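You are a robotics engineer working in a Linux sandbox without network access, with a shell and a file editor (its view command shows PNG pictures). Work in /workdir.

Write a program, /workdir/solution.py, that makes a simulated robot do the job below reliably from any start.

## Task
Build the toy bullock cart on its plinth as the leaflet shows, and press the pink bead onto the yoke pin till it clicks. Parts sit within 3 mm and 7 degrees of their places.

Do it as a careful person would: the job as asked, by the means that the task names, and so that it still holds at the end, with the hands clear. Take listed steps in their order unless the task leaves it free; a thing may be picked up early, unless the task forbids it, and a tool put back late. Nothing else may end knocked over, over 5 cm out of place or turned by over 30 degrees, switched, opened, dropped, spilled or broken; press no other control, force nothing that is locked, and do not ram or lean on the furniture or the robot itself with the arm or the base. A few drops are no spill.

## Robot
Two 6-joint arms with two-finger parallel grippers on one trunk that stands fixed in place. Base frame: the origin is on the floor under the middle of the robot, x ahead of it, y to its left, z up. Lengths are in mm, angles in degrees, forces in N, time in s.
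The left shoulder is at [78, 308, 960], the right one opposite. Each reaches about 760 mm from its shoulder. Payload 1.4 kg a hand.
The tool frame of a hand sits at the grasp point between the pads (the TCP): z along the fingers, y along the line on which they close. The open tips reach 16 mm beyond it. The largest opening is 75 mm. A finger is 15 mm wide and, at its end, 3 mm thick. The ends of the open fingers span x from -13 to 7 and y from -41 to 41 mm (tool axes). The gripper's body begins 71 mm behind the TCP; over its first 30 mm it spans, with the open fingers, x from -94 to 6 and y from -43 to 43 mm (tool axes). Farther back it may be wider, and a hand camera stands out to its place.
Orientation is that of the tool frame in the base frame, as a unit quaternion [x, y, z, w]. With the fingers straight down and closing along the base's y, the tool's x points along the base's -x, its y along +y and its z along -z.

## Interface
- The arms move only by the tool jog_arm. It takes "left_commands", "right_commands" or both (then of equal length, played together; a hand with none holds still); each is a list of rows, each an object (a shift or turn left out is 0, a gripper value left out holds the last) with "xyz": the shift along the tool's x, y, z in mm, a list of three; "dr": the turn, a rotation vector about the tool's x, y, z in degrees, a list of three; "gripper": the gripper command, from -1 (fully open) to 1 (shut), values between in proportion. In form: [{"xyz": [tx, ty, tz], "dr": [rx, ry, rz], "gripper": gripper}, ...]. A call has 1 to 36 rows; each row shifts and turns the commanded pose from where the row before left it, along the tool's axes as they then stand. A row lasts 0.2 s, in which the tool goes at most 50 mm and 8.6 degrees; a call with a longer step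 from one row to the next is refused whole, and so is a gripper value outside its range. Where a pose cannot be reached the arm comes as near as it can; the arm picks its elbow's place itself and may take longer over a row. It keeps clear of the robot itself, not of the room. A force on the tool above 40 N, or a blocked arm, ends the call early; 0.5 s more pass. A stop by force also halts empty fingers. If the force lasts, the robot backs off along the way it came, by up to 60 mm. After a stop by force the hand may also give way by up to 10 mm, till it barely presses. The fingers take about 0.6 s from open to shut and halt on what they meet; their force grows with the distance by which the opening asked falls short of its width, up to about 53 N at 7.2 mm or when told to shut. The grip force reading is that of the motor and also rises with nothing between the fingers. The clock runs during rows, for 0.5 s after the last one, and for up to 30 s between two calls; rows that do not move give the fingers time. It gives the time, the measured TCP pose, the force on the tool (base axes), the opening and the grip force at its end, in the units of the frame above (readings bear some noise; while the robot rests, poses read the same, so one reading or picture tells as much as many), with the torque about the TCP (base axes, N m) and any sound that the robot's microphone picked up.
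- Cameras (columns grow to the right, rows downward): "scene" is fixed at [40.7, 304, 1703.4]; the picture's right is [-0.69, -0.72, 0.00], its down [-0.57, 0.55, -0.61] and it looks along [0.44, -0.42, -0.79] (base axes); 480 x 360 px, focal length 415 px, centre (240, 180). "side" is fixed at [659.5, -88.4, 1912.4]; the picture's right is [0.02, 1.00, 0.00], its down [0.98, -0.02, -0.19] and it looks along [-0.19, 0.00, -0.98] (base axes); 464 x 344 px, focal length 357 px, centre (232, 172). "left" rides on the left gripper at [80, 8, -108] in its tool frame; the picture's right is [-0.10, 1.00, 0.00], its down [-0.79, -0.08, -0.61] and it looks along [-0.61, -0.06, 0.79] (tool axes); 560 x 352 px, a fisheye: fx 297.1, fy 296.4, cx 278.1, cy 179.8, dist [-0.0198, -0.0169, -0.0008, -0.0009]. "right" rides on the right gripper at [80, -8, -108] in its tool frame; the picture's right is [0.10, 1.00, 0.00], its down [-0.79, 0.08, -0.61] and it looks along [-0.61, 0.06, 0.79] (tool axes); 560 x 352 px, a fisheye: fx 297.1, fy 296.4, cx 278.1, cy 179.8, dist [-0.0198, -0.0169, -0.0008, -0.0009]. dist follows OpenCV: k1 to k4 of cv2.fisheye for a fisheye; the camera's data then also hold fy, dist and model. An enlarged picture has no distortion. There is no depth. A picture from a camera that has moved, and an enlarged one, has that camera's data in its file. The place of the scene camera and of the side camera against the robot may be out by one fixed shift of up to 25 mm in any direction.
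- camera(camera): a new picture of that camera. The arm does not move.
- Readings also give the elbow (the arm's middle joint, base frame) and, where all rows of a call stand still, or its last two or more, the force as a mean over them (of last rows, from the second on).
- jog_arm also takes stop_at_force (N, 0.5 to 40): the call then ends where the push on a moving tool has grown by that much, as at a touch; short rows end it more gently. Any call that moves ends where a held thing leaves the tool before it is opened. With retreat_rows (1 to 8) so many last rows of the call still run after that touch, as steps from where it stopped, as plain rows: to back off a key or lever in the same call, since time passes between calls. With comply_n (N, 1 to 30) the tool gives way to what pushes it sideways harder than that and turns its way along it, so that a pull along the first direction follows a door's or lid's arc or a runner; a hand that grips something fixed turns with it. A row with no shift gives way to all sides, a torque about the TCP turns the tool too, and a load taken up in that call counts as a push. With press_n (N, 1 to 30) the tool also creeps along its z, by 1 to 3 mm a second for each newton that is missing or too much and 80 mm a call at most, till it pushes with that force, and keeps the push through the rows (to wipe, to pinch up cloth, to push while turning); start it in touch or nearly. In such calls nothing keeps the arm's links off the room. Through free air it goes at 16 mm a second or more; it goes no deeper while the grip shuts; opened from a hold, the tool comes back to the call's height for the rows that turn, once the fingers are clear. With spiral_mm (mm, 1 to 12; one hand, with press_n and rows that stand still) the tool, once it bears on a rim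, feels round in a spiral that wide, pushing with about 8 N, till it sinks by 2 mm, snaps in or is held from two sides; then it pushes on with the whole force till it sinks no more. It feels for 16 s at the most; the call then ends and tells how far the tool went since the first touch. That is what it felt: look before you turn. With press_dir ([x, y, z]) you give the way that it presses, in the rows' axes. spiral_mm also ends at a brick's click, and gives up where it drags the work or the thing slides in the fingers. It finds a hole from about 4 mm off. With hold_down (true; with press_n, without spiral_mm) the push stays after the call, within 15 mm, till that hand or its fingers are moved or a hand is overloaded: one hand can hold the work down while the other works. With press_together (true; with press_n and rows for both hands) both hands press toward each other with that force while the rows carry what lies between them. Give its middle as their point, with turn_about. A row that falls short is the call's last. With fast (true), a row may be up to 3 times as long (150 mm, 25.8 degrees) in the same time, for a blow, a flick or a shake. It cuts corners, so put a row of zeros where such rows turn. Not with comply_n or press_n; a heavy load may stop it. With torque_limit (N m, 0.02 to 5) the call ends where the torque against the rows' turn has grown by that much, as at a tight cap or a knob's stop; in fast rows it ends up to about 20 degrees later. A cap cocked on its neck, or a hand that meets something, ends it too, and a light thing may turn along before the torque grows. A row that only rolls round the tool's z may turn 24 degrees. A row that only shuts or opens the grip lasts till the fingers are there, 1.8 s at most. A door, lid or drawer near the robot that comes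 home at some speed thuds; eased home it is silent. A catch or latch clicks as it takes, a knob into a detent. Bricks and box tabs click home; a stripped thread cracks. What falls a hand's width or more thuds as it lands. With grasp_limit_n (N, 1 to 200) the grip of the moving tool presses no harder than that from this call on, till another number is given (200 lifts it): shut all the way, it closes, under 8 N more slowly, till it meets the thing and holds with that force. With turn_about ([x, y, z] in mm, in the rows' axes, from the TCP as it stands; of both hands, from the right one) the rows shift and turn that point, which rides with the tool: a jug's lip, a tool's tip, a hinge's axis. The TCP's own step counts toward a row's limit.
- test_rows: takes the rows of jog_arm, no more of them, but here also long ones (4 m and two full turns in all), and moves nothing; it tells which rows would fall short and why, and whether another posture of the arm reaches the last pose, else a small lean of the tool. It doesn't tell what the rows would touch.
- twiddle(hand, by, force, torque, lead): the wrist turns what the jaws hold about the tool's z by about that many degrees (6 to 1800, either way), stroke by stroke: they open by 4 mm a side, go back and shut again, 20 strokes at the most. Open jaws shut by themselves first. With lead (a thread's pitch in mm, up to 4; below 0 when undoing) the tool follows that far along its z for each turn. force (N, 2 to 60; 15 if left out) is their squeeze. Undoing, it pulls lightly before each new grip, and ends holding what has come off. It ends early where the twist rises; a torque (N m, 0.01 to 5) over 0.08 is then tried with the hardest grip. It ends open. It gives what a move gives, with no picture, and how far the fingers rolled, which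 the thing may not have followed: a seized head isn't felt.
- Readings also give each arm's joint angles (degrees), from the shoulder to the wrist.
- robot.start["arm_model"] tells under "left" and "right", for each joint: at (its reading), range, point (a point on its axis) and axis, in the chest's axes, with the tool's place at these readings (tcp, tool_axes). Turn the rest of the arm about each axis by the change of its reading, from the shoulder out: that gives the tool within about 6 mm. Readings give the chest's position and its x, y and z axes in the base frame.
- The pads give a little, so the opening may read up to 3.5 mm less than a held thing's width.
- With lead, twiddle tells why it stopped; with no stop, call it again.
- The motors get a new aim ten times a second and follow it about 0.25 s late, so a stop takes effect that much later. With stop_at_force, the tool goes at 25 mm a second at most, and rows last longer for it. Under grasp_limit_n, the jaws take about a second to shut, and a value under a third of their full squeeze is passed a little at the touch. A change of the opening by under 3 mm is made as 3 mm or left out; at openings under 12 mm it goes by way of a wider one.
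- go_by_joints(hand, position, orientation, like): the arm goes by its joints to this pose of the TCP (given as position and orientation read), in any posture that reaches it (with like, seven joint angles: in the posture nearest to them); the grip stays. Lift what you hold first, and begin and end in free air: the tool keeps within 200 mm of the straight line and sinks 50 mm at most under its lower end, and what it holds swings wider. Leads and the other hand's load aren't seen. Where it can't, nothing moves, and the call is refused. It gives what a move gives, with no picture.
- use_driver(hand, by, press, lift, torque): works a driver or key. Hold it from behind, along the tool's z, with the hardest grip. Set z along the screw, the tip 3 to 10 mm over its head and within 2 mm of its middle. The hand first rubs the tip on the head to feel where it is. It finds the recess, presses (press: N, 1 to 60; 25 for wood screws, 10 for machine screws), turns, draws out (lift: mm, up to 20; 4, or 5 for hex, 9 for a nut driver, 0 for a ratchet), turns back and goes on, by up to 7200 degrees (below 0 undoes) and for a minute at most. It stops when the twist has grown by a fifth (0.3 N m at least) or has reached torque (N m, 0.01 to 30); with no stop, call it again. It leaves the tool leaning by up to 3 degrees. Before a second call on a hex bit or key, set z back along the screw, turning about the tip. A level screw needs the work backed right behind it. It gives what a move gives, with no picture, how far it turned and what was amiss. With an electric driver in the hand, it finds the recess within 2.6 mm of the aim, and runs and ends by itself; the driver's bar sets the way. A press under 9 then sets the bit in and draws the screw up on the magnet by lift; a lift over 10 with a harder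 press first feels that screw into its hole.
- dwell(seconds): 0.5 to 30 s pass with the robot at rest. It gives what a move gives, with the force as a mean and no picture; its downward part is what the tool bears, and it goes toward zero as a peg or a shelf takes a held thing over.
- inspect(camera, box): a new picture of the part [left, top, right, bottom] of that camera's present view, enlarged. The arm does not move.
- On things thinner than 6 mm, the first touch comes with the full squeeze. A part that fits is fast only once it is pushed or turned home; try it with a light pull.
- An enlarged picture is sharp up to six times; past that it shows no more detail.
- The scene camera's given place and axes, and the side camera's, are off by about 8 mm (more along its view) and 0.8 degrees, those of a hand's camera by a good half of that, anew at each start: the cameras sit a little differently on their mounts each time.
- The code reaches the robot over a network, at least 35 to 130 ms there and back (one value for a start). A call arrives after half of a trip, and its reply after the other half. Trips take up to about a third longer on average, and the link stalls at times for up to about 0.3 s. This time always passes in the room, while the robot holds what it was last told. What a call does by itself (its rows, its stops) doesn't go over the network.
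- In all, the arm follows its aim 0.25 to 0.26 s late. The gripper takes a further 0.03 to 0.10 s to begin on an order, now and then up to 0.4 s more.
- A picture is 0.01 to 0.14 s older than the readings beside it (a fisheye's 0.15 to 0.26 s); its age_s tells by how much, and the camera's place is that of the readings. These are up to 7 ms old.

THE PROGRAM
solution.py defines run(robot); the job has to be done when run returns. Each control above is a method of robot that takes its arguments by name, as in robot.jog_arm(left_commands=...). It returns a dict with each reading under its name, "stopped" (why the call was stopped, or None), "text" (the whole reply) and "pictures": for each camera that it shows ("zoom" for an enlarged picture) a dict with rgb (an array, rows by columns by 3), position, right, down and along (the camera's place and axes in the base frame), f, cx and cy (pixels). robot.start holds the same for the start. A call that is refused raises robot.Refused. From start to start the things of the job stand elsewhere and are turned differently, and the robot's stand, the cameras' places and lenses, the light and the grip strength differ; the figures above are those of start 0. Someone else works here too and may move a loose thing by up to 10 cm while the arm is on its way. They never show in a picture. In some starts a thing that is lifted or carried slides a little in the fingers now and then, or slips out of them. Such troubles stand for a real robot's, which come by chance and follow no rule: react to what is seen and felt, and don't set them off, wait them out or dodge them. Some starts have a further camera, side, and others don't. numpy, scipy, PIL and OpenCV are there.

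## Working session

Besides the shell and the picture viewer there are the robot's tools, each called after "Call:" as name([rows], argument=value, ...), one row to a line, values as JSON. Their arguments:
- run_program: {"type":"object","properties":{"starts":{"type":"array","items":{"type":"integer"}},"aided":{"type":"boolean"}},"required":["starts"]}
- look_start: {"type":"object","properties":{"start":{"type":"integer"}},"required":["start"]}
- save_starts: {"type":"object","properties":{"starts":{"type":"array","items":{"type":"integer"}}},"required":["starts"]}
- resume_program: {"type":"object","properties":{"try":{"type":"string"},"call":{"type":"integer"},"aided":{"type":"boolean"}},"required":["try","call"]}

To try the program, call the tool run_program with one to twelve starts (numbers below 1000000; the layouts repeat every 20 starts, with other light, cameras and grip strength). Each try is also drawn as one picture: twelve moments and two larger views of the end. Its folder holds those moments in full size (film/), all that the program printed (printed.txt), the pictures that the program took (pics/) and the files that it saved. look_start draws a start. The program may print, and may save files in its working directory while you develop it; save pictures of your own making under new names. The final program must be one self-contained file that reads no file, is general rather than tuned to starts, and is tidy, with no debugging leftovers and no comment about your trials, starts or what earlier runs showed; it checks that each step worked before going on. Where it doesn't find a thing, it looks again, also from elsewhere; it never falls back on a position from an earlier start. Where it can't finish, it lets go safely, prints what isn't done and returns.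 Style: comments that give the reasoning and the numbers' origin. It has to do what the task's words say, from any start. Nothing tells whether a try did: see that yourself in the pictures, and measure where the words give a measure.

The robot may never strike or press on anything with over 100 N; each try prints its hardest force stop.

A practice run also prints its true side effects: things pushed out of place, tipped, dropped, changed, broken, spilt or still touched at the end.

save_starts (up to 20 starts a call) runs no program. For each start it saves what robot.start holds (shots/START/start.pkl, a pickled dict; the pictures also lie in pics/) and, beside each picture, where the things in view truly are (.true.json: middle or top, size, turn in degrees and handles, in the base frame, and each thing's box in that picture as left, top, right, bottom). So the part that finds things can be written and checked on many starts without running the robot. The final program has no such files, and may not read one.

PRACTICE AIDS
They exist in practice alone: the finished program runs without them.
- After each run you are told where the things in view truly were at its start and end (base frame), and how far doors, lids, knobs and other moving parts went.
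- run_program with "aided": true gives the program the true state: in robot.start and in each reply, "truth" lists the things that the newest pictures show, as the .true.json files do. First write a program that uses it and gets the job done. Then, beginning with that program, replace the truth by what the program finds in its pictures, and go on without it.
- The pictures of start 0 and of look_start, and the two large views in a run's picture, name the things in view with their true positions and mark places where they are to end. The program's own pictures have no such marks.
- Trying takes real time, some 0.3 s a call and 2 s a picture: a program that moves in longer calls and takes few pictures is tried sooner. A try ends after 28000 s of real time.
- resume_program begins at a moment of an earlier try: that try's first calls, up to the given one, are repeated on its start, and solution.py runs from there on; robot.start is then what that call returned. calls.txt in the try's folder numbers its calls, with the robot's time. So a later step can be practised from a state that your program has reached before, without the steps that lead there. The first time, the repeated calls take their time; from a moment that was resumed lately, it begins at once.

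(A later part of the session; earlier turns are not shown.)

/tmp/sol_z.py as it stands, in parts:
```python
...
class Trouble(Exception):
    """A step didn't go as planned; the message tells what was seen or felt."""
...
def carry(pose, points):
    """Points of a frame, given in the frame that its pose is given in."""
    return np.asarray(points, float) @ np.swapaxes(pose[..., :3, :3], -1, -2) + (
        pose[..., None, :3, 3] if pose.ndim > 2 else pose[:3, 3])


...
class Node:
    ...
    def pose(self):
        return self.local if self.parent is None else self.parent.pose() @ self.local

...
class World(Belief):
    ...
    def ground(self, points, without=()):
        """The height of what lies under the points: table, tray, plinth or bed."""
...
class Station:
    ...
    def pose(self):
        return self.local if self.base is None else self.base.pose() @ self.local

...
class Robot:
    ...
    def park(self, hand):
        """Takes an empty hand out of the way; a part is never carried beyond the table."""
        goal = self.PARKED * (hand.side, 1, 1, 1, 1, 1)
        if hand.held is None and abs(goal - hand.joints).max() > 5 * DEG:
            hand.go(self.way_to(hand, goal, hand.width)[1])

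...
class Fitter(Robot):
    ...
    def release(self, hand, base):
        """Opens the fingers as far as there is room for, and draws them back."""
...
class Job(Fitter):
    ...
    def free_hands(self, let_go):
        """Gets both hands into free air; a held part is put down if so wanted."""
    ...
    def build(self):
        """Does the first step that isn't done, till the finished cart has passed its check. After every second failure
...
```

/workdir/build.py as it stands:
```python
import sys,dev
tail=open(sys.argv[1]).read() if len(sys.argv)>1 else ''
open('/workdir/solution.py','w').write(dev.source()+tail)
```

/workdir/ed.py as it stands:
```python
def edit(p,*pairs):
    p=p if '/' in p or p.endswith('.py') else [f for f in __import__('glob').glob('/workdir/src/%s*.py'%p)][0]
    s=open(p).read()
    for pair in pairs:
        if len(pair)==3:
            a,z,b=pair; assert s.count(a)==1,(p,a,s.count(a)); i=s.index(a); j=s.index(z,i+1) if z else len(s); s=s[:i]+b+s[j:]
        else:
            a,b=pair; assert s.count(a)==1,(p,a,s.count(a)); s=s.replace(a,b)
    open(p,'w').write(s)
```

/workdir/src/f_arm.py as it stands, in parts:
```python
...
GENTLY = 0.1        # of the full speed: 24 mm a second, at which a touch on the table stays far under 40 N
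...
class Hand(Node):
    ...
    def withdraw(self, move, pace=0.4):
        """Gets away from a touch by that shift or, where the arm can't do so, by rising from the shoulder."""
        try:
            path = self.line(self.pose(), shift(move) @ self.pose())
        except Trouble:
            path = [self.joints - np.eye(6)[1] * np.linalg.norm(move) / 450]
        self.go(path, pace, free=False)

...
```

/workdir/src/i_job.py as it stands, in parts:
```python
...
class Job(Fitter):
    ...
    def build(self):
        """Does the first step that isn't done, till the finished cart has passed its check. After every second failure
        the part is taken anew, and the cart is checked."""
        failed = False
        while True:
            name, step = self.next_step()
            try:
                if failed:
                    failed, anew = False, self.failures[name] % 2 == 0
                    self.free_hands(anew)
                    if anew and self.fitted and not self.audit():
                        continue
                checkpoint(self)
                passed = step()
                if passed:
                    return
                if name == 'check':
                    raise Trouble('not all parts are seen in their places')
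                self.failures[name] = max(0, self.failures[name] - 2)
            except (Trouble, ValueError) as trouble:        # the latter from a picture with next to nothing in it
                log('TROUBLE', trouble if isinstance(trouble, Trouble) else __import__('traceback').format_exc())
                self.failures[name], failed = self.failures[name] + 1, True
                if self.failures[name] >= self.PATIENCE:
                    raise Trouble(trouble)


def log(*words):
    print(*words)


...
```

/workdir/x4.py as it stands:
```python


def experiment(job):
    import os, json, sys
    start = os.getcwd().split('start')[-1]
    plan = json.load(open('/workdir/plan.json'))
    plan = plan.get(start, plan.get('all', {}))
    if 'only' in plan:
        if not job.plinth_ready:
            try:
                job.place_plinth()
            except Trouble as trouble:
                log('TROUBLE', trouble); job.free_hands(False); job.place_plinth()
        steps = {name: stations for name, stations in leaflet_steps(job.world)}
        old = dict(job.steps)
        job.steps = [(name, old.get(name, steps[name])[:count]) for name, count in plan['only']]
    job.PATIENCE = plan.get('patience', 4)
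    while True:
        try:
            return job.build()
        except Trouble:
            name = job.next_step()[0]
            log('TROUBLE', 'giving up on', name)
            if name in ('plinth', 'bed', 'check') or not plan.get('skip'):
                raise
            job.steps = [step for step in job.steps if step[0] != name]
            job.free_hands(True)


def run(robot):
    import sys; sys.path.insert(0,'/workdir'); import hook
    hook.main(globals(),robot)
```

View /workdir/runs/028_start33/film.png

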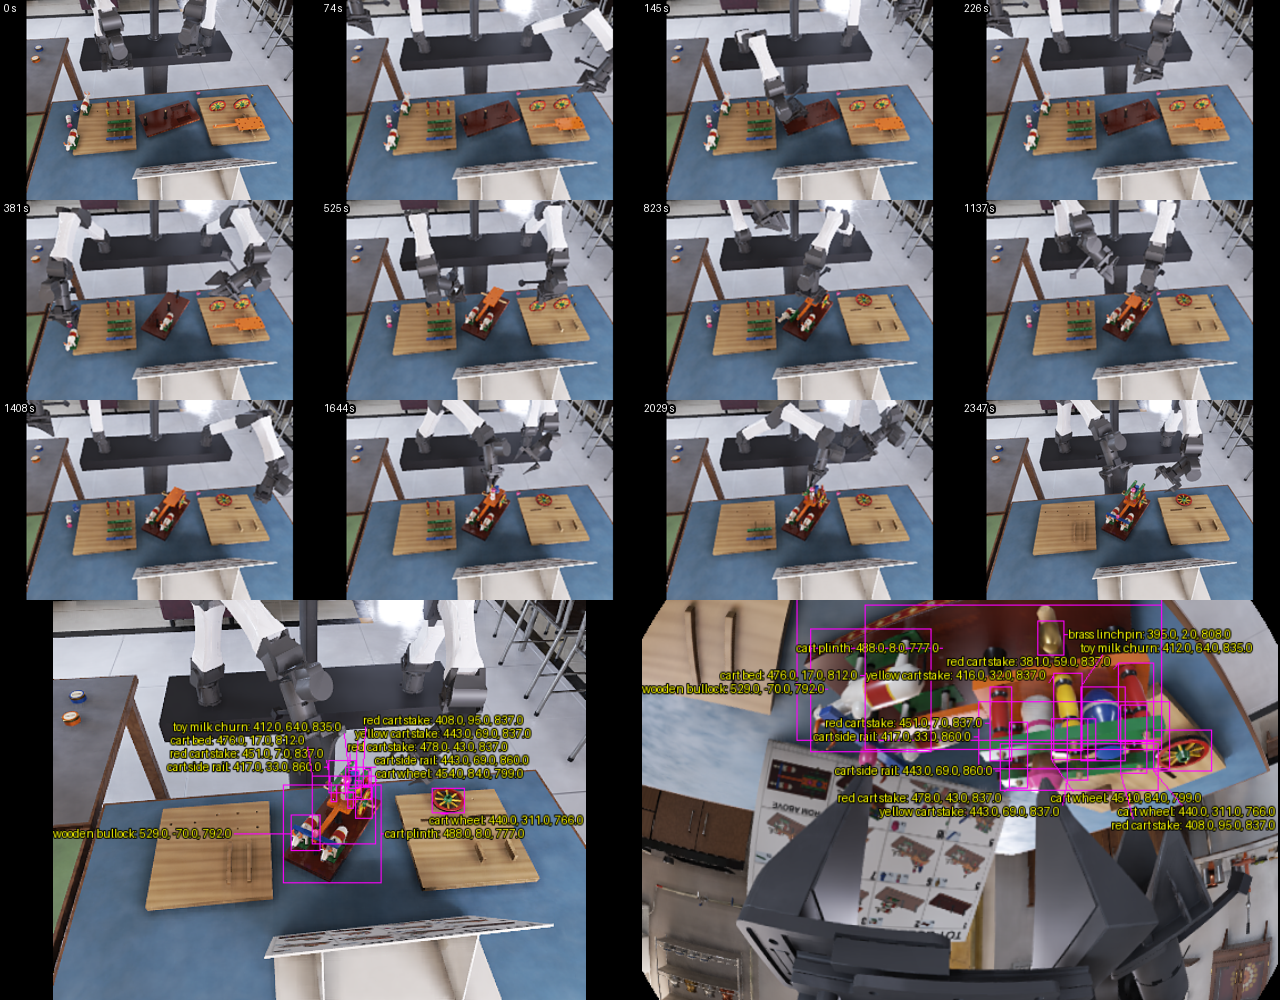

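```bash
cd /workdir && cat > /tmp/e3.py <<'E'
from ed import edit
edit('i',
("""def log(*words):""","""    def undone(self):
        return [name for name, stations in self.steps for station in stations if station not in self.fitted]

    def stand_clear(self):
        \"\"\"Puts down what is held and takes both hands away. Where that fails, a hand lets go just above what lies under it.\"\"\"
        for last_resort in (False, False, True):
            try:
                for hand in self.hands:
                    if last_resort and hand.held is not None:
                        points = carry(hand.held.pose(), hand.held.shape.extremes)
                        hand.withdraw((3 - (points[:, 2] - self.world.ground(points)).min()) * Z, GENTLY)
                        self.release(hand, None)
                self.free_hands(True)
                for hand in self.hands:
                    self.park(hand)
                return
            except (Trouble, ValueError):
                continue


def run(robot):
    job = Job(robot)
    try:
        job.build()
        print('The cart is built, and the bead has clicked.')
    except Trouble as trouble:
        print(f'Gave up, because {trouble}. Not done: {", ".join(job.undone()) or "the last check"}.')
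    job.stand_clear()


def log(*words):"""),
("""                    raise Trouble(trouble)


    def undone""","""                    raise Trouble(trouble)

    def undone"""),
)
edit('x4.py',("            return job.build()\n","            job.build()\n            return job.stand_clear()\n"))
E
python /tmp/e3.py; python build.py x4.py; echo '{"limit":2400,"all":{"patience":4,"skip":1,"only":[["bed",1],["wheel",2],["linchpin",2]]}}' > plan.json; cat fake.py | head -60; timeout 500 python fake.py x4.py 20 2>&1 | tail -8
```

```text
"""offline stand-in: exact kinematics + constant error, ray-cast pictures, parts stick to the fingers"""
import sys,time; sys.path.insert(0,'/workdir')
import dev,numpy as np,cv2,pickle
NS=dev.load(); globals().update(NS)
class Fake:
    class Refused(Exception): pass
    def __init__(s,start,render=True):
        s.start=dev.pk('/workdir/shots/%d/start'%start); s.W=W=World(); L=dev.pk('/workdir/layouts')[start]; s.t=0; s.render=render; s.n=0
        lo=L['tb'][1]; W.table.shape=Shape([box('table',(lo[0],lo[0]+900),(lo[1],lo[1]+1185),(-1,0))],50,100)
        for k,t in enumerate([W.table,W.leaflet,W.left_tray,W.right_tray,W.plinth]+W.parts):
            t.parent=None; t.local=L[k][1] if k in L else shift(680,-520,740); W.scenery.append(t)
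        s.h={n:Hand(W,s,n) for n in('left','right')}; rng=np.random.default_rng(start)
        for h in s.h.values():
            h.errors=np.r_[h.LASTING*rng.normal(size=6)*.7*render,np.zeros(6)]; h.stand(h.joints,75); h.cmd=link_poses(h.side,h.joints)[-1]; h.q=h.joints.copy(); h.w=75
        s.fixed={n:camera_pose(p) for n,p in s.start['pictures'].items()}
    def reply(s):
        r=dict(stopped=None,text='',t=s.t)
        for n,h in s.h.items():
            T=link_poses(h.side,h.q)[-1]; q=(h.q/DEG).round(1)
            r.update({n+'_position':T[:3,3],n+'_orientation':Rotation.from_matrix(T[:3,:3]).as_quat(),n+'_grip_width':h.w,n+'_ft_force':np.zeros(3),n+'_joint angles':[-h.side*q[0],q[1],0,q[2],q[3],90+h.side*q[4],-h.side*q[5]]})
        for n,h in s.h.items(): h.take_in(r)
        return r
    def jog_arm(s,**k):
        for n,h in s.h.items():
            h.n=TICK*np.random.normal(size=6)*s.render; hist=[]
            for row in k.get(n+'_commands',[]):
                assert np.linalg.norm(row.get('xyz',0))<=50 and np.linalg.norm(row.get('dr',0))<=8.6
                h.cmd=h.cmd@small_pose(np.r_[np.array(row.get('dr',[0,0,0]))*DEG,row.get('xyz',[0,0,0])]); q=joints_for(h.side,h.cmd); s.t+=.2
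                if np.all(np.isfinite(q)): hist.append(q)
                if 'gripper' in row and len(hist): h.q=np.clip(h.q,q-BAND+h.n,q+BAND+h.n)
                if 'gripper' in row:
                    s.reply(); w=75*(1-row['gripper'])/2
                    if w>h.w and h.held: h.held.hand_over(None); h.held=None
                    if w<h.w and not h.held:
                        for t in s.W.parts+[s.W.plinth]:
                            x,y,z=carry(inverse(h.pose())@t.pose(),t.shape.points).T; b,f,i,_=finger_spans(z); m=(z<16)&(z>-60)&(x>b)&(x<f)&(abs(y)<h.w/2+1)
                            if m.sum()>5 and (y-i)[m].max()-(y+i)[m].min()>w:
                                hi,lo=(y-i)[m].max(),(y+i)[m].min(); w=hi-lo; t.hand_over(h); t.local=shift(0,-(hi+lo)/2,0)@t.local; h.held=t; break
                    h.w=w; s.t+=.5
            if hist:
                H=np.array([getattr(h,'c0',hist[0])]+hist+hist[-1:]*2); h.c0=hist[-1]
                for a,b,c in zip(H,H[1:],H[2:]):
                    q=.2*a+.6*b+.2*c; h.q=h.q+np.where((b-a)*(c-b)<-1e-5,.7,1)*(np.clip(h.q,q-BAND+h.n,q+BAND+h.n)-h.q)
        s.t+=.6; return s.reply()
    def dwell(s,seconds): s.t+=seconds; return s.reply()
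    def inspect(s,camera,box):
        p=s.start['pictures'][camera]; b=np.array(box,float).reshape(2,2)-[p['cx'],p['cy']]; s.t+=.1
        if camera in s.h:
            h=s.h[camera]; given=h.reading@h.camera.mount; true=h.pose()@h.camera.mount; size=np.array([560,560])
            c=np.array([(x,y) for x in b[:,0] for y in b[:,1]]); r=np.linalg.norm(c,axis=1,keepdims=True); c=c/r*np.tan(np.minimum(r/p['f'],1.1))
        else: given=s.fixed[camera]; true=shift(8,-10,5)@given; size=np.array(p['rgb'].shape[1::-1]); c=b/p['f']
        f=(size/np.ptp(c,axis=0)).min(); cc=size/2-f*(c.min(0)+c.max(0))/2; im=np.zeros((size[1],size[0],3),np.uint8)
        if s.render:
            px=np.argwhere(np.ones(size[::-1]//2))[:,::-1]*2+1.; rays=unit(np.c_[(px-cc)/f,np.ones(len(px))])@true[:3,:3].T; D=np.full(len(px),1e5); C=np.full((len(px),3),120.)
            for t in s.W.scenery:
                v=t.middle()-true[:3,3]; d=np.linalg.norm(v); m=np.flatnonzero(rays@v>(np.sqrt(d*d-t.shape.reach**2) if d>t.shape.reach else -1e9))
                if len(m):
                    dist,_,pa,no=Stage([(t.shape,t.pose())],true[:3,3]).cast(rays[m]); k=dist<D[m]; D[m[k]]=dist[k]; C[m[k]]=PAINT_TABLE[pa[k],:3]*(.75+.35*abs(no[k]@unit([.3,.2,1])))[:,None]
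            im=cv2.resize(cv2.GaussianBlur(np.clip(C,0,255).reshape(*size[::-1]//2,3),(0,0),.5),tuple(size),interpolation=cv2.INTER_CUBIC).clip(0,255).astype(np.uint8)
        return dict(pictures=dict(zoom=dict(rgb=im,f=f,cx=cc[0],cy=cc[1],position=given[:3,3],right=given[:3,0],down=given[:3,1],along=given[:3,2])))
                                                                                                                                                            ~~~~^^^^^^^^^^^^^^^^^^
  File "/workdir/fake.py", line 8, in __init__
    s.start=dev.pk('/workdir/shots/%d/start'%start); s.W=W=World(); L=dev.pk('/workdir/layouts')[start]; s.t=0; s.render=render; s.n=0
            ~~~~~~^^^^^^^^^^^^^^^^^^^^^^^^^^^^^^^^^
  File "/workdir/dev.py", line 9, in pk
    def pk(f): return pickle.load(open(f if f.endswith('.pkl') else f+'.pkl','rb'))
                                  ~~~~^^^^^^^^^^^^^^^^^^^^^^^^^^^^^^^^^^^^^^^^^^^^
FileNotFoundError: [Errno 2] No such file or directory: '/workdir/shots/20/start.pkl'
```

```bash
cd /workdir && sed -n 60,80p fake.py; time timeout 330 python fake.py x4.py 7 2>&1 | tail -12
```

```text
        return dict(pictures=dict(zoom=dict(rgb=im,f=f,cx=cc[0],cy=cc[1],position=given[:3,3],right=given[:3,0],down=given[:3,1],along=given[:3,2])))
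if __name__=='__main__':
    import os,shutil; d='/workdir/runs/fake_start%s'%sys.argv[2]; shutil.rmtree(d,ignore_errors=True); os.makedirs(d); os.chdir(d)
    src=dev.source()+open('/workdir/'+sys.argv[1]).read(); open('solution.py','w').write(src); ns={}; exec(compile(src,'solution.py','exec'),ns); ns['run'](Fake(int(sys.argv[2])))
63 the bed does not sit right
151 the wheel does not sit right
186 the wheel does not sit right
219 the wheel does not sit right
DONE fitted 5 calls 351 t 558
real	2m55.649s
user	4m10.086s
sys	0m8.552s
```

Call:
run_program(starts=[20,53])

```text
start 20: the program ran to its end; ended at 874 s after 518 calls; force stops 0; side effects: none; picture: runs/031_start20/film.png
truly, at the start (base frame, mm): cart plinth middle [581.0, -77.0, 777.0], turned -90.0 degrees; cart side rail middle [550.0, -324.0, 768.0], turned -85.0 degrees; cart wheel middle [495.0, 156.0, 785.0], turned -90.0 degrees; cart wheel middle [495.0, 281.0, 785.0], turned -90.0 degrees; brass linchpin middle [416.0, 55.0, 755.0], turned 15.0 degrees; cart side rail middle [595.0, -320.0, 768.0], turned -85.0 degrees; red cart stake middle [446.0, -341.0, 777.0], turned 95.0 degrees; wooden bullock middle [675.0, -431.0, 798.0], turned 155.0 degrees; yellow cart stake middle [442.0, -291.0, 777.0], turned 95.0 degrees; red cart stake middle [450.0, -391.0, 777.0], turned 95.0 degrees; red cart stake middle [492.0, -287.0, 777.0], turned 95.0 degrees; cart bed middle [610.0, 218.0, 782.0], turned -90.0 degrees; yellow cart stake middle [500.0, -386.0, 777.0], turned 95.0 degrees; red cart stake middle [496.0, -337.0, 777.0], turned 95.0 degrees; toy milk churn middle [359.0, -366.0, 753.0], turned -55.0 degrees; wooden bullock middle [515.0, -589.0, 779.0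], turned -79.0 degrees
truly, at the end (base frame, mm): cart plinth middle [449.0, -89.0, 777.0], turned -80.0 degrees; cart side rail middle [550.0, -324.0, 768.0], turned -85.0 degrees; cart wheel middle [495.0, 156.0, 785.0], turned -90.0 degrees; cart wheel middle [396.0, -25.0, 799.0], turned 99.0 degrees; brass linchpin middle [495.0, -9.0, 808.0], turned -155.0 degrees; cart side rail middle [595.0, -320.0, 768.0], turned -85.0 degrees; red cart stake middle [446.0, -341.0, 777.0], turned 95.0 degrees; wooden bullock middle [675.0, -431.0, 798.0], turned 155.0 degrees; yellow cart stake middle [442.0, -291.0, 777.0], turned 95.0 degrees; red cart stake middle [450.0, -391.0, 777.0], turned 95.0 degrees; red cart stake middle [492.0, -287.0, 777.0], turned 95.0 degrees; cart bed middle [446.0, -74.0, 812.0], turned -80.0 degrees; yellow cart stake middle [500.0, -386.0, 777.0], turned 95.0 degrees; red cart stake middle [496.0, -337.0, 777.0], turned 95.0 degrees; toy milk churn middle [359.0, -366.0, 753.0], turned -55.0 degrees; wooden bullock middle [515.0, -589.0, 779.0], turned -79.0 degrees
151 the wheel does not sit right
191 the wheel does not sit right
239 the wheel does not sit right
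286 the wheel does not sit right
286 giving up on wheel
345 something holds the left arm up
426 something holds the left arm up
476 something holds the left arm up
497 something holds the left arm up
497 giving up on linchpin
DONE fitted 2 calls 518 t 874

start 53: the program ran to its end; ended at 684 s after 382 calls; force stops 0; side effects: none; picture: runs/031_start53/film.png
truly, at the start (base frame, mm): cart plinth middle [510.0, 15.0, 777.0], turned 105.0 degrees; brass linchpin middle [484.0, 464.0, 755.0], turned -116.0 degrees; cart side rail middle [523.0, -224.0, 768.0], turned -91.0 degrees; cart wheel middle [495.0, 256.0, 785.0], turned -90.0 degrees; cart wheel middle [495.0, 381.0, 785.0], turned -90.0 degrees; brass linchpin middle [423.0, 473.0, 755.0], turned -148.0 degrees; cart side rail middle [568.0, -224.0, 768.0], turned -91.0 degrees; red cart stake middle [418.0, -231.0, 777.0], turned 89.0 degrees; wooden bullock middle [625.0, -421.0, 798.0], turned -6.0 degrees; yellow cart stake middle [419.0, -181.0, 777.0], turned 89.0 degrees; red cart stake middle [418.0, -281.0, 777.0], turned 89.0 degrees; red cart stake middle [469.0, -181.0, 777.0], turned 89.0 degrees; cart bed middle [610.0, 318.0, 782.0], turned -90.0 degrees; yellow cart stake middle [468.0, -281.0, 777.0], turned 89.0 degrees; red cart stake middle [468.0, -231.0, 777.0], turned 89.0 degrees; toy milk churn middle [419.0, -440.0, 768.0], turned 107.0 degrees
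truly, at the end (base frame, mm): cart plinth middle [391.0, 0.0, 777.0], turned -91.0 degrees; brass linchpin middle [333.0, 74.0, 808.0], turned -6.0 degrees; cart side rail middle [523.0, -224.0, 768.0], turned -91.0 degrees; cart wheel middle [351.0, 72.0, 798.0], turned 89.0 degrees; cart wheel middle [433.0, 71.0, 798.0], turned 89.0 degrees; brass linchpin middle [452.0, 71.0, 808.0], turned -78.0 degrees; cart side rail middle [568.0, -224.0, 768.0], turned -91.0 degrees; red cart stake middle [418.0, -231.0, 777.0], turned 89.0 degrees; wooden bullock middle [625.0, -421.0, 798.0], turned -6.0 degrees; yellow cart stake middle [419.0, -181.0, 777.0], turned 89.0 degrees; red cart stake middle [418.0, -281.0, 777.0], turned 89.0 degrees; red cart stake middle [469.0, -181.0, 777.0], turned 89.0 degrees; cart bed middle [391.0, 15.0, 812.0], turned -91.0 degrees; yellow cart stake middle [468.0, -281.0, 777.0], turned 89.0 degrees; red cart stake middle [468.0, -231.0, 777.0], turned 89.0 degrees; toy milk churn middle [419.0, -440.0, 768.0], turned 107.0 degrees
193 the wheel does not sit right
235 the wheel does not sit right
274 there is no room for the hand as the linchpin sits in it
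283 something holds the left arm up
DONE fitted 5 calls 382 t 684
```

```bash
cd /workdir; grep -v "trim\|    look\|find " runs/031_start20/log.txt | sed -n '/pick wheel/,/giving up on wheel/p' | cut -c1-190 | head -120
```

```text
[96 196/349] pick wheel left cost 0.1 direct w 7.9 at [493. 279. 830.] z [-0.   0.1 -1. ] grasp [-45.  -1.  -0.] q [ -1.  36.  90.  50.   3. -90.]
[96 196/349]    opening 11.999999999999996 [ 0.17 -0.41 -0.6  -0.68]
[103 209/372]   grasp error [ 1.  -0.8  0.3] [0.3 1.7 0.6]
[104 211/375]   width 7.2
[105 213/381] fit wheel at [380. -36. 799.] z [ 0.04 -0.14 -0.99] q [-53.  44.  73.  54.   1.  23.]
[108 226/414]    miss [[2.52, -17.87, 52.97]] was [[5.4, -6.1, 59.8]] [-0.6  0.  -2.7] sd [1.48 0.58 0.32]
[109 232/426]    views 21 [(7.2, [0.21, 0.8, -0.56]), (7.3, [0.0, 0.83, -0.56]), (7.3, [-0.21, 0.8, -0.56])] took [ 0.21  0.8  -0.56]
[110 232/428]    miss [[2.59, -18.51, 53.3]] was [[2.5, -18.3, 53.2]] [-0.8  0.2 -3. ] sd [0.39 0.41 0.28]
[113 235/436]    miss [[-0.03, 1.07, 43.41]] was [[0.8, 2.3, 44.5]] [1.2 1.8 0.8] sd [0.45 0.28 0.22]
[114 235/439]    miss [[1.18, 1.18, 44.36]] was [[-0.0, 1.1, 43.4]] [1.2 1.9 0.6] sd [0.29 0.29 0.22]
[121 246/464]    stabbed [[-2.07, 1.75, 32.11]] lag [ 0.4  1.7 -1.1  1.  -0.1  0.5]
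[122 246/466]    miss [[-0.81, -0.35, 32.06]] was [[-3.3, 1.3, 32.2]] [1.6 5.7 0.2] sd [0.69 0.42 0.31]
[123 246/469]    miss [[-0.12, 0.08, 31.94]] was [[-0.8, -0.4, 32.1]] [1.9 5.4 0.1] sd [0.33 0.31 0.24]
[125 250/481]    slid [[1.31, -0.4, 17.69]] lane [[2.0, -1.0, 17.6]] lag [ 1.2  1.6 -1.3 -0.7  1.8  1.1]
[126 250/482]    miss [[0.46, 0.57, 24.68]] was [[-1.0, -0.8, 18.1]] [ 4.5  1.1 -0.6] sd [0.81 0.47 0.29]
[127 250/485]    miss [[0.19, 0.41, 24.8]] was [[0.5, 0.6, 24.7]] [ 4.5  1.1 -0.2] sd [0.35 0.31 0.24]
[132 259/506]    slid [[-0.31, -1.04, 15.79]] lane [[1.4, -1.0, 15.1]] lag [ 1.1  1.3 -0.8 -1.2  1.5  1.3]
[133 259/508]    miss [[-0.05, 0.32, 20.07]] was [[-1.4, -0.9, 15.6]] [ 3.4  0.5 -1. ] sd [0.79 0.44 0.27]
[134 259/510]    miss [[-0.04, 0.44, 20.06]] was [[-0.0, 0.3, 20.1]] [ 3.3  0.6 -1. ] sd [0.34 0.31 0.24]
[141 271/538]    slid [[-0.97, -1.04, 14.61]] lane [[-1.5, -0.8, 14.7]] lag [ 1.3  1.5 -0.6 -1.7  1.3  0.8]
[142 271/540]    miss [[0.35, 0.6, 19.48]] was [[-4.3, -0.7, 14.9]] [ 3.5  0.5 -2.9] sd [0.81 0.43 0.27]
[143 271/542]    miss [[-0.08, 0.4, 19.62]] was [[0.3, 0.6, 19.5]] [ 3.5  0.5 -2.8] sd [0.34 0.31 0.24]
[145 276/554]    slid [[-0.24, -0.81, 16.51]] lane [[-1.4, -1.2, 16.4]] lag [ 1.5  1.9 -1.4 -1.4  1.5  1.4]
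[146 276/556]    miss [[0.5, 0.85, 18.96]] was [[-4.3, -1.0, 16.7]] [ 3.4  0.3 -4.4] sd [0.83 0.42 0.27]
[147 276/558]    miss [[-0.09, 0.5, 19.1]] was [[0.5, 0.9, 19.0]] [ 3.5  0.3 -4.1] sd [0.34 0.31 0.24]
[150 280/565]    miss [[0.19, -0.33, 19.51]] was [[0.0, 0.0, 19.1]] [-0.1  0.5 -6.6] sd [1.07 0.48 0.31]
[151 280/567]    miss [[0.71, -0.11, 19.35]] was [[0.2, -0.3, 19.5]] [ 0.1  0.4 -7. ] sd [0.33 0.24 0.16]
[151 280/567] TROUBLE the wheel does not sit right
[151 280/567] CHECKPOINT 151 1
[154 290/585]    tightness [0.0]
[154 290/585] pick wheel right cost 0.1 direct w 7.9 at [375. -35. 842.] z [ 0.02  0.03 -1.  ] grasp [45. -1.  0.] q [ 46.  40.  82.  54.  -2. -57.]
[154 290/585]    opening 11.999999999999996 [ 0.17 -0.4  -0.6  -0.68]
[163 306/613]   grasp error [-0.8 -0.7 -0.7] [-0.2  0.2 -1.5]
[164 308/616]   width 7.2
[164 308/616] fit wheel at [394. -25. 798.] z [-0.01  0.16 -0.99] q [ 44.  33.  93.  48.   5. -57.]
[165 313/631]    views 26 [(8.4, [0.21, -0.8, -0.56]), (8.5, [-0.0, -0.83, -0.56]), (8.8, [0.24, -0.89, -0.39])] took [ 0.21 -0.8  -0.56]
[166 313/633]    miss [[0.63, 0.49, 19.6]] was [[1.2, -0.6, 19.8]] [1.9 0.8 6.8] sd [0.6  0.76 0.23]
[168 317/644]    slid [[-1.99, 0.24, 7.0]] lane [[0.6, 0.0, 6.4]] lag [-0.4  1.3 -0.9 -0.6 -0.3 -1.1]
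[169 317/646]    miss [[2.28, -1.07, 7.76]] was [[-1.6, 0.0, 6.9]] [2.4 2.4 6.7] sd [1.19 0.69 0.32]
[170 317/648]    miss [[-0.29, 0.51, 7.88]] was [[2.3, -1.1, 7.8]] [2.5 2.4 7.2] sd [0.36 0.36 0.18]
[172 322/657]    slid [[-0.73, 2.01, 2.17]] lane [[-0.3, 0.9, 2.0]] lag [-0.3  1.4 -1.1 -0.1 -0.5 -1.1]
[173 322/659]    miss [[-1.4, 0.86, 2.39]] was [[-2.3, 1.0, 2.4]] [2.4 2.1 6.7] sd [0.91 0.52 0.32]
[174 322/661]    miss [[-0.3, 0.63, 2.44]] was [[-1.4, 0.9, 2.4]] [2.3 2.1 6.7] sd [0.35 0.36 0.17]
[181 331/684]    slid [[-0.94, 1.46, 3.02]] lane [[-0.4, 1.4, 2.8]] lag [-0.4  1.4 -1.  -0.6 -0.4 -1. ]
[182 331/686]    miss [[-1.51, 1.14, 2.71]] was [[-2.4, 1.4, 3.2]] [2.5 2.2 6.2] sd [0.9  0.51 0.32]
[183 331/689]    miss [[-0.19, 0.82, 2.59]] was [[-1.5, 1.1, 2.7]] [2.4 2.2 5.8] sd [0.35 0.36 0.17]
[185 336/697]    slid [[-1.55, 0.61, 3.04]] lane [[-1.0, 1.3, 3.0]] lag [-0.5  1.5 -1.  -1.  -0.5 -1.1]
[186 336/698]    miss [[-1.58, 1.19, 3.35]] was [[-3.1, 1.2, 3.4]] [2.4 1.9 5.4] sd [0.9  0.5  0.29]
[187 336/701]    miss [[-0.19, 0.89, 3.02]] was [[-1.6, 1.2, 3.3]] [2.5 2.1 6. ] sd [0.34 0.35 0.17]
[190 340/708]    miss [[0.84, -0.03, 3.59]] was [[0.0, 0.0, 3.0]] [0.2 0.4 6. ] sd [1.06 0.59 0.3 ]
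[191 340/710]    miss [[0.56, 0.08, 3.69]] was [[0.8, -0.0, 3.6]] [-0.   0.1 -6.8] sd [0.33 0.27 0.15]
[191 340/710] TROUBLE the wheel does not sit right
[193 343/715] CHECKPOINT 193 1
[195 346/726]    tightness [0.0]
[195 346/726] pick wheel right cost 0.7 direct w 7.9 at [390. -12. 841.] z [-0.    0.01 -1.  ] grasp [40. 19. -0.] q [ 47.  49.  67.  64.  -2. -55.]
[195 346/726]    opening 11.999999999999996 [ 0.28 -0.35 -0.6  -0.68]
[201 362/746]   grasp error [-1.1 -0.6  1.3] [-0.4  0.8 -0.5]
[202 363/749]   width 7.2
[202 363/749] fit wheel at [396. -26. 799.] z [ 0.02 -0.08 -1.  ] q [ 52.  46.  73.  64.  -6. -51.]
[203 370/766]    views 20 [(8.3, [0.24, -0.89, -0.39]), (8.5, [0.0, -0.92, -0.39]), (8.9, [0.0, -0.98, -0.21])] took [ 0.24 -0.89 -0.39]
[204 370/768]    miss [[0.73, 0.31, 4.23]] was [[1.5, 0.2, 5.1]] [ 0.1  0.2 -6.3] sd [0.78 1.56 0.42]
[208 376/784]    slid [[-1.79, 2.17, 4.11]] lane [[0.5, 1.3, 4.2]] lag [-0.5  1.6 -1.5  0.3  0.  -0.9]
[209 376/785]    miss [[-0.62, 0.3, 4.47]] was [[-1.6, 1.4, 4.6]] [-0.1  2.4 -7.4] sd [0.96 0.45 0.31]
[210 376/788]    miss [[0.03, 0.93, 4.89]] was [[-0.6, 0.3, 4.5]] [-0.6  1.8 -6.6] sd [0.69 1.39 0.38]
[215 384/806]    slid [[-1.41, 1.83, 6.67]] lane [[-0.8, 1.4, 6.3]] lag [-0.6  1.6 -1.1 -0.8 -0.4 -0.8]
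[216 384/807]    miss [[-0.91, 0.12, 5.8]] was [[-3.1, 1.4, 6.7]] [-0.8  3.4 -7.4] sd [0.93 0.43 0.28]
[217 384/810]    miss [[-0.18, 0.55, 5.81]] was [[-0.9, 0.1, 5.8]] [-1.2  3.3 -6.9] sd [0.67 1.39 0.41]
[224 396/839]    slid [[0.74, 0.57, 6.7]] lane [[-0.7, 0.2, 6.7]] lag [-0.8  1.4 -0.9 -1.2 -0.5 -1. ]
[225 396/841]    miss [[-0.46, -0.29, 7.06]] was [[-3.0, 0.2, 7.1]] [-2.2  1.4 -6.8] sd [0.9  0.44 0.29]
[226 396/844]    miss [[-0.31, -0.13, 7.42]] was [[-0.5, -0.3, 7.1]] [-2.4  1.1 -6.3] sd [0.31 0.38 0.17]
[233 407/870]    slid [[-0.02, 0.25, 8.73]] lane [[-0.1, -0.5, 9.1]] lag [-1.   1.5 -1.1 -1.5 -0.8 -1.5]
[234 407/871]    miss [[-0.67, -0.34, 9.63]] was [[-2.6, -0.7, 9.5]] [-3.6 -0.7 -4.7] sd [0.91 0.42 0.28]
[235 407/874]    miss [[0.24, -0.44, 9.97]] was [[-0.7, -0.3, 9.6]] [-3.7 -0.9 -4.6] sd [0.32 0.38 0.17]
[238 412/884]    miss [[0.28, 0.18, 9.77]] was [[-0.0, -0.0, 10.0]] [-0.3  0.9 -3.8] sd [1.13 0.45 0.29]
[239 412/886]    miss [[0.58, 0.15, 9.63]] was [[0.3, 0.2, 9.8]] [-0.5  0.6 -5.4] sd [0.31 0.28 0.14]
[239 412/886] TROUBLE the wheel does not sit right
[239 412/886] CHECKPOINT 239 1
[242 421/904]    tightness [0.0]
[242 421/904] pick wheel left cost 0.9 direct w 7.9 at [389. -37. 840.] z [ 0.05 -0.22 -0.97] grasp [43.  7.  0.] q [-48.  45.  72.  49.  -4.  32.]
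[242 421/904]    opening 8.0 [ 0.27 -0.35 -0.6  -0.59]
[250 443/937]   grasp error [-0.7 -0.1  0.2] [-0.8  1.3 -0. ]
[251 444/940]   width 7.2
[251 444/940] fit wheel at [396. -25. 799.] z [ 0.06 -0.33 -0.94] q [-51.  36.  88.  35.  -8.  29.]
[252 451/955]    views 24 [(7.5, [0.24, 0.89, -0.39]), (7.5, [0.21, 0.8, -0.56]), (7.9, [0.0, 0.92, -0.39])] took [ 0.24  0.89 -0.39]
[253 451/957]    miss [[0.73, 0.03, 10.69]] was [[0.8, -0.0, 10.2]] [ 0.  -0.5 -5.5] sd [0.43 0.7  0.42]
[258 459/975]    slid [[-1.95, 0.27, 6.72]] lane [[0.1, 0.4, 6.3]] lag [ 0.6  1.5 -1.2  0.4  0.1  0.6]
[259 459/977]    miss [[-0.79, 0.18, 8.72]] was [[-2.1, 0.3, 6.7]] [ 2.4  1.9 -6.4] sd [0.78 0.47 0.24]
[260 459/979]    miss [[-0.3, 0.51, 8.72]] was [[-0.8, 0.2, 8.7]] [ 2.4  1.8 -6.5] sd [0.29 0.33 0.23]
[267 469/1003]    slid [[0.16, 0.43, 8.01]] lane [[0.2, 0.4, 7.7]] lag [ 0.7  1.7 -1.3  0.3  0.6  1.2]
[268 469/1004]    miss [[-0.57, 0.37, 9.08]] was [[-2.2, 0.5, 8.1]] [ 3.6  0.8 -7.4] sd [0.72 0.43 0.22]
[269 469/1007]    miss [[-0.12, 0.65, 9.04]] was [[-0.6, 0.4, 9.1]] [ 3.5  0.7 -7.4] sd [0.29 0.33 0.22]
[271 473/1014]    slid [[0.46, 1.13, 9.66]] lane [[0.9, 0.5, 9.4]] lag [ 0.9  1.6 -1.3 -0.1  0.9  1.2]
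[272 473/1016]    miss [[-0.6, 0.39, 8.95]] was [[-1.5, 0.9, 9.9]] [3.6 0.2 6.6] sd [0.73 0.42 0.22]
[273 473/1018]    miss [[-0.12, 0.68, 8.89]] was [[-0.6, 0.4, 8.9]] [3.6 0.1 6.7] sd [0.29 0.33 0.22]
[280 484/1045]    slid [[-0.84, 1.42, 8.23]] lane [[-0.9, 0.8, 8.3]] lag [ 0.9  1.8 -1.1 -0.3  1.1  1. ]
[281 484/1046]    miss [[-0.61, 0.26, 8.85]] was [[-3.3, 1.1, 8.6]] [3.4 0.  5.7] sd [0.74 0.43 0.22]
[282 484/1048]    miss [[-0.09, 0.54, 8.83]] was [[-0.6, 0.3, 8.9]] [3.3 0.  5.9] sd [0.29 0.33 0.22]
[285 488/1055]    miss [[0.23, -0.13, 8.86]] was [[-0.0, 0.0, 8.8]] [-0.   0.4  5.5] sd [1.01 0.52 0.26]
[286 488/1057]    miss [[0.63, 0.01, 8.9]] was [[0.2, -0.1, 8.9]] [0.1 0.2 6.6] sd [0.28 0.25 0.16]
[286 488/1057] TROUBLE the wheel does not sit right
[286 488/1057] TROUBLE giving up on wheel
```

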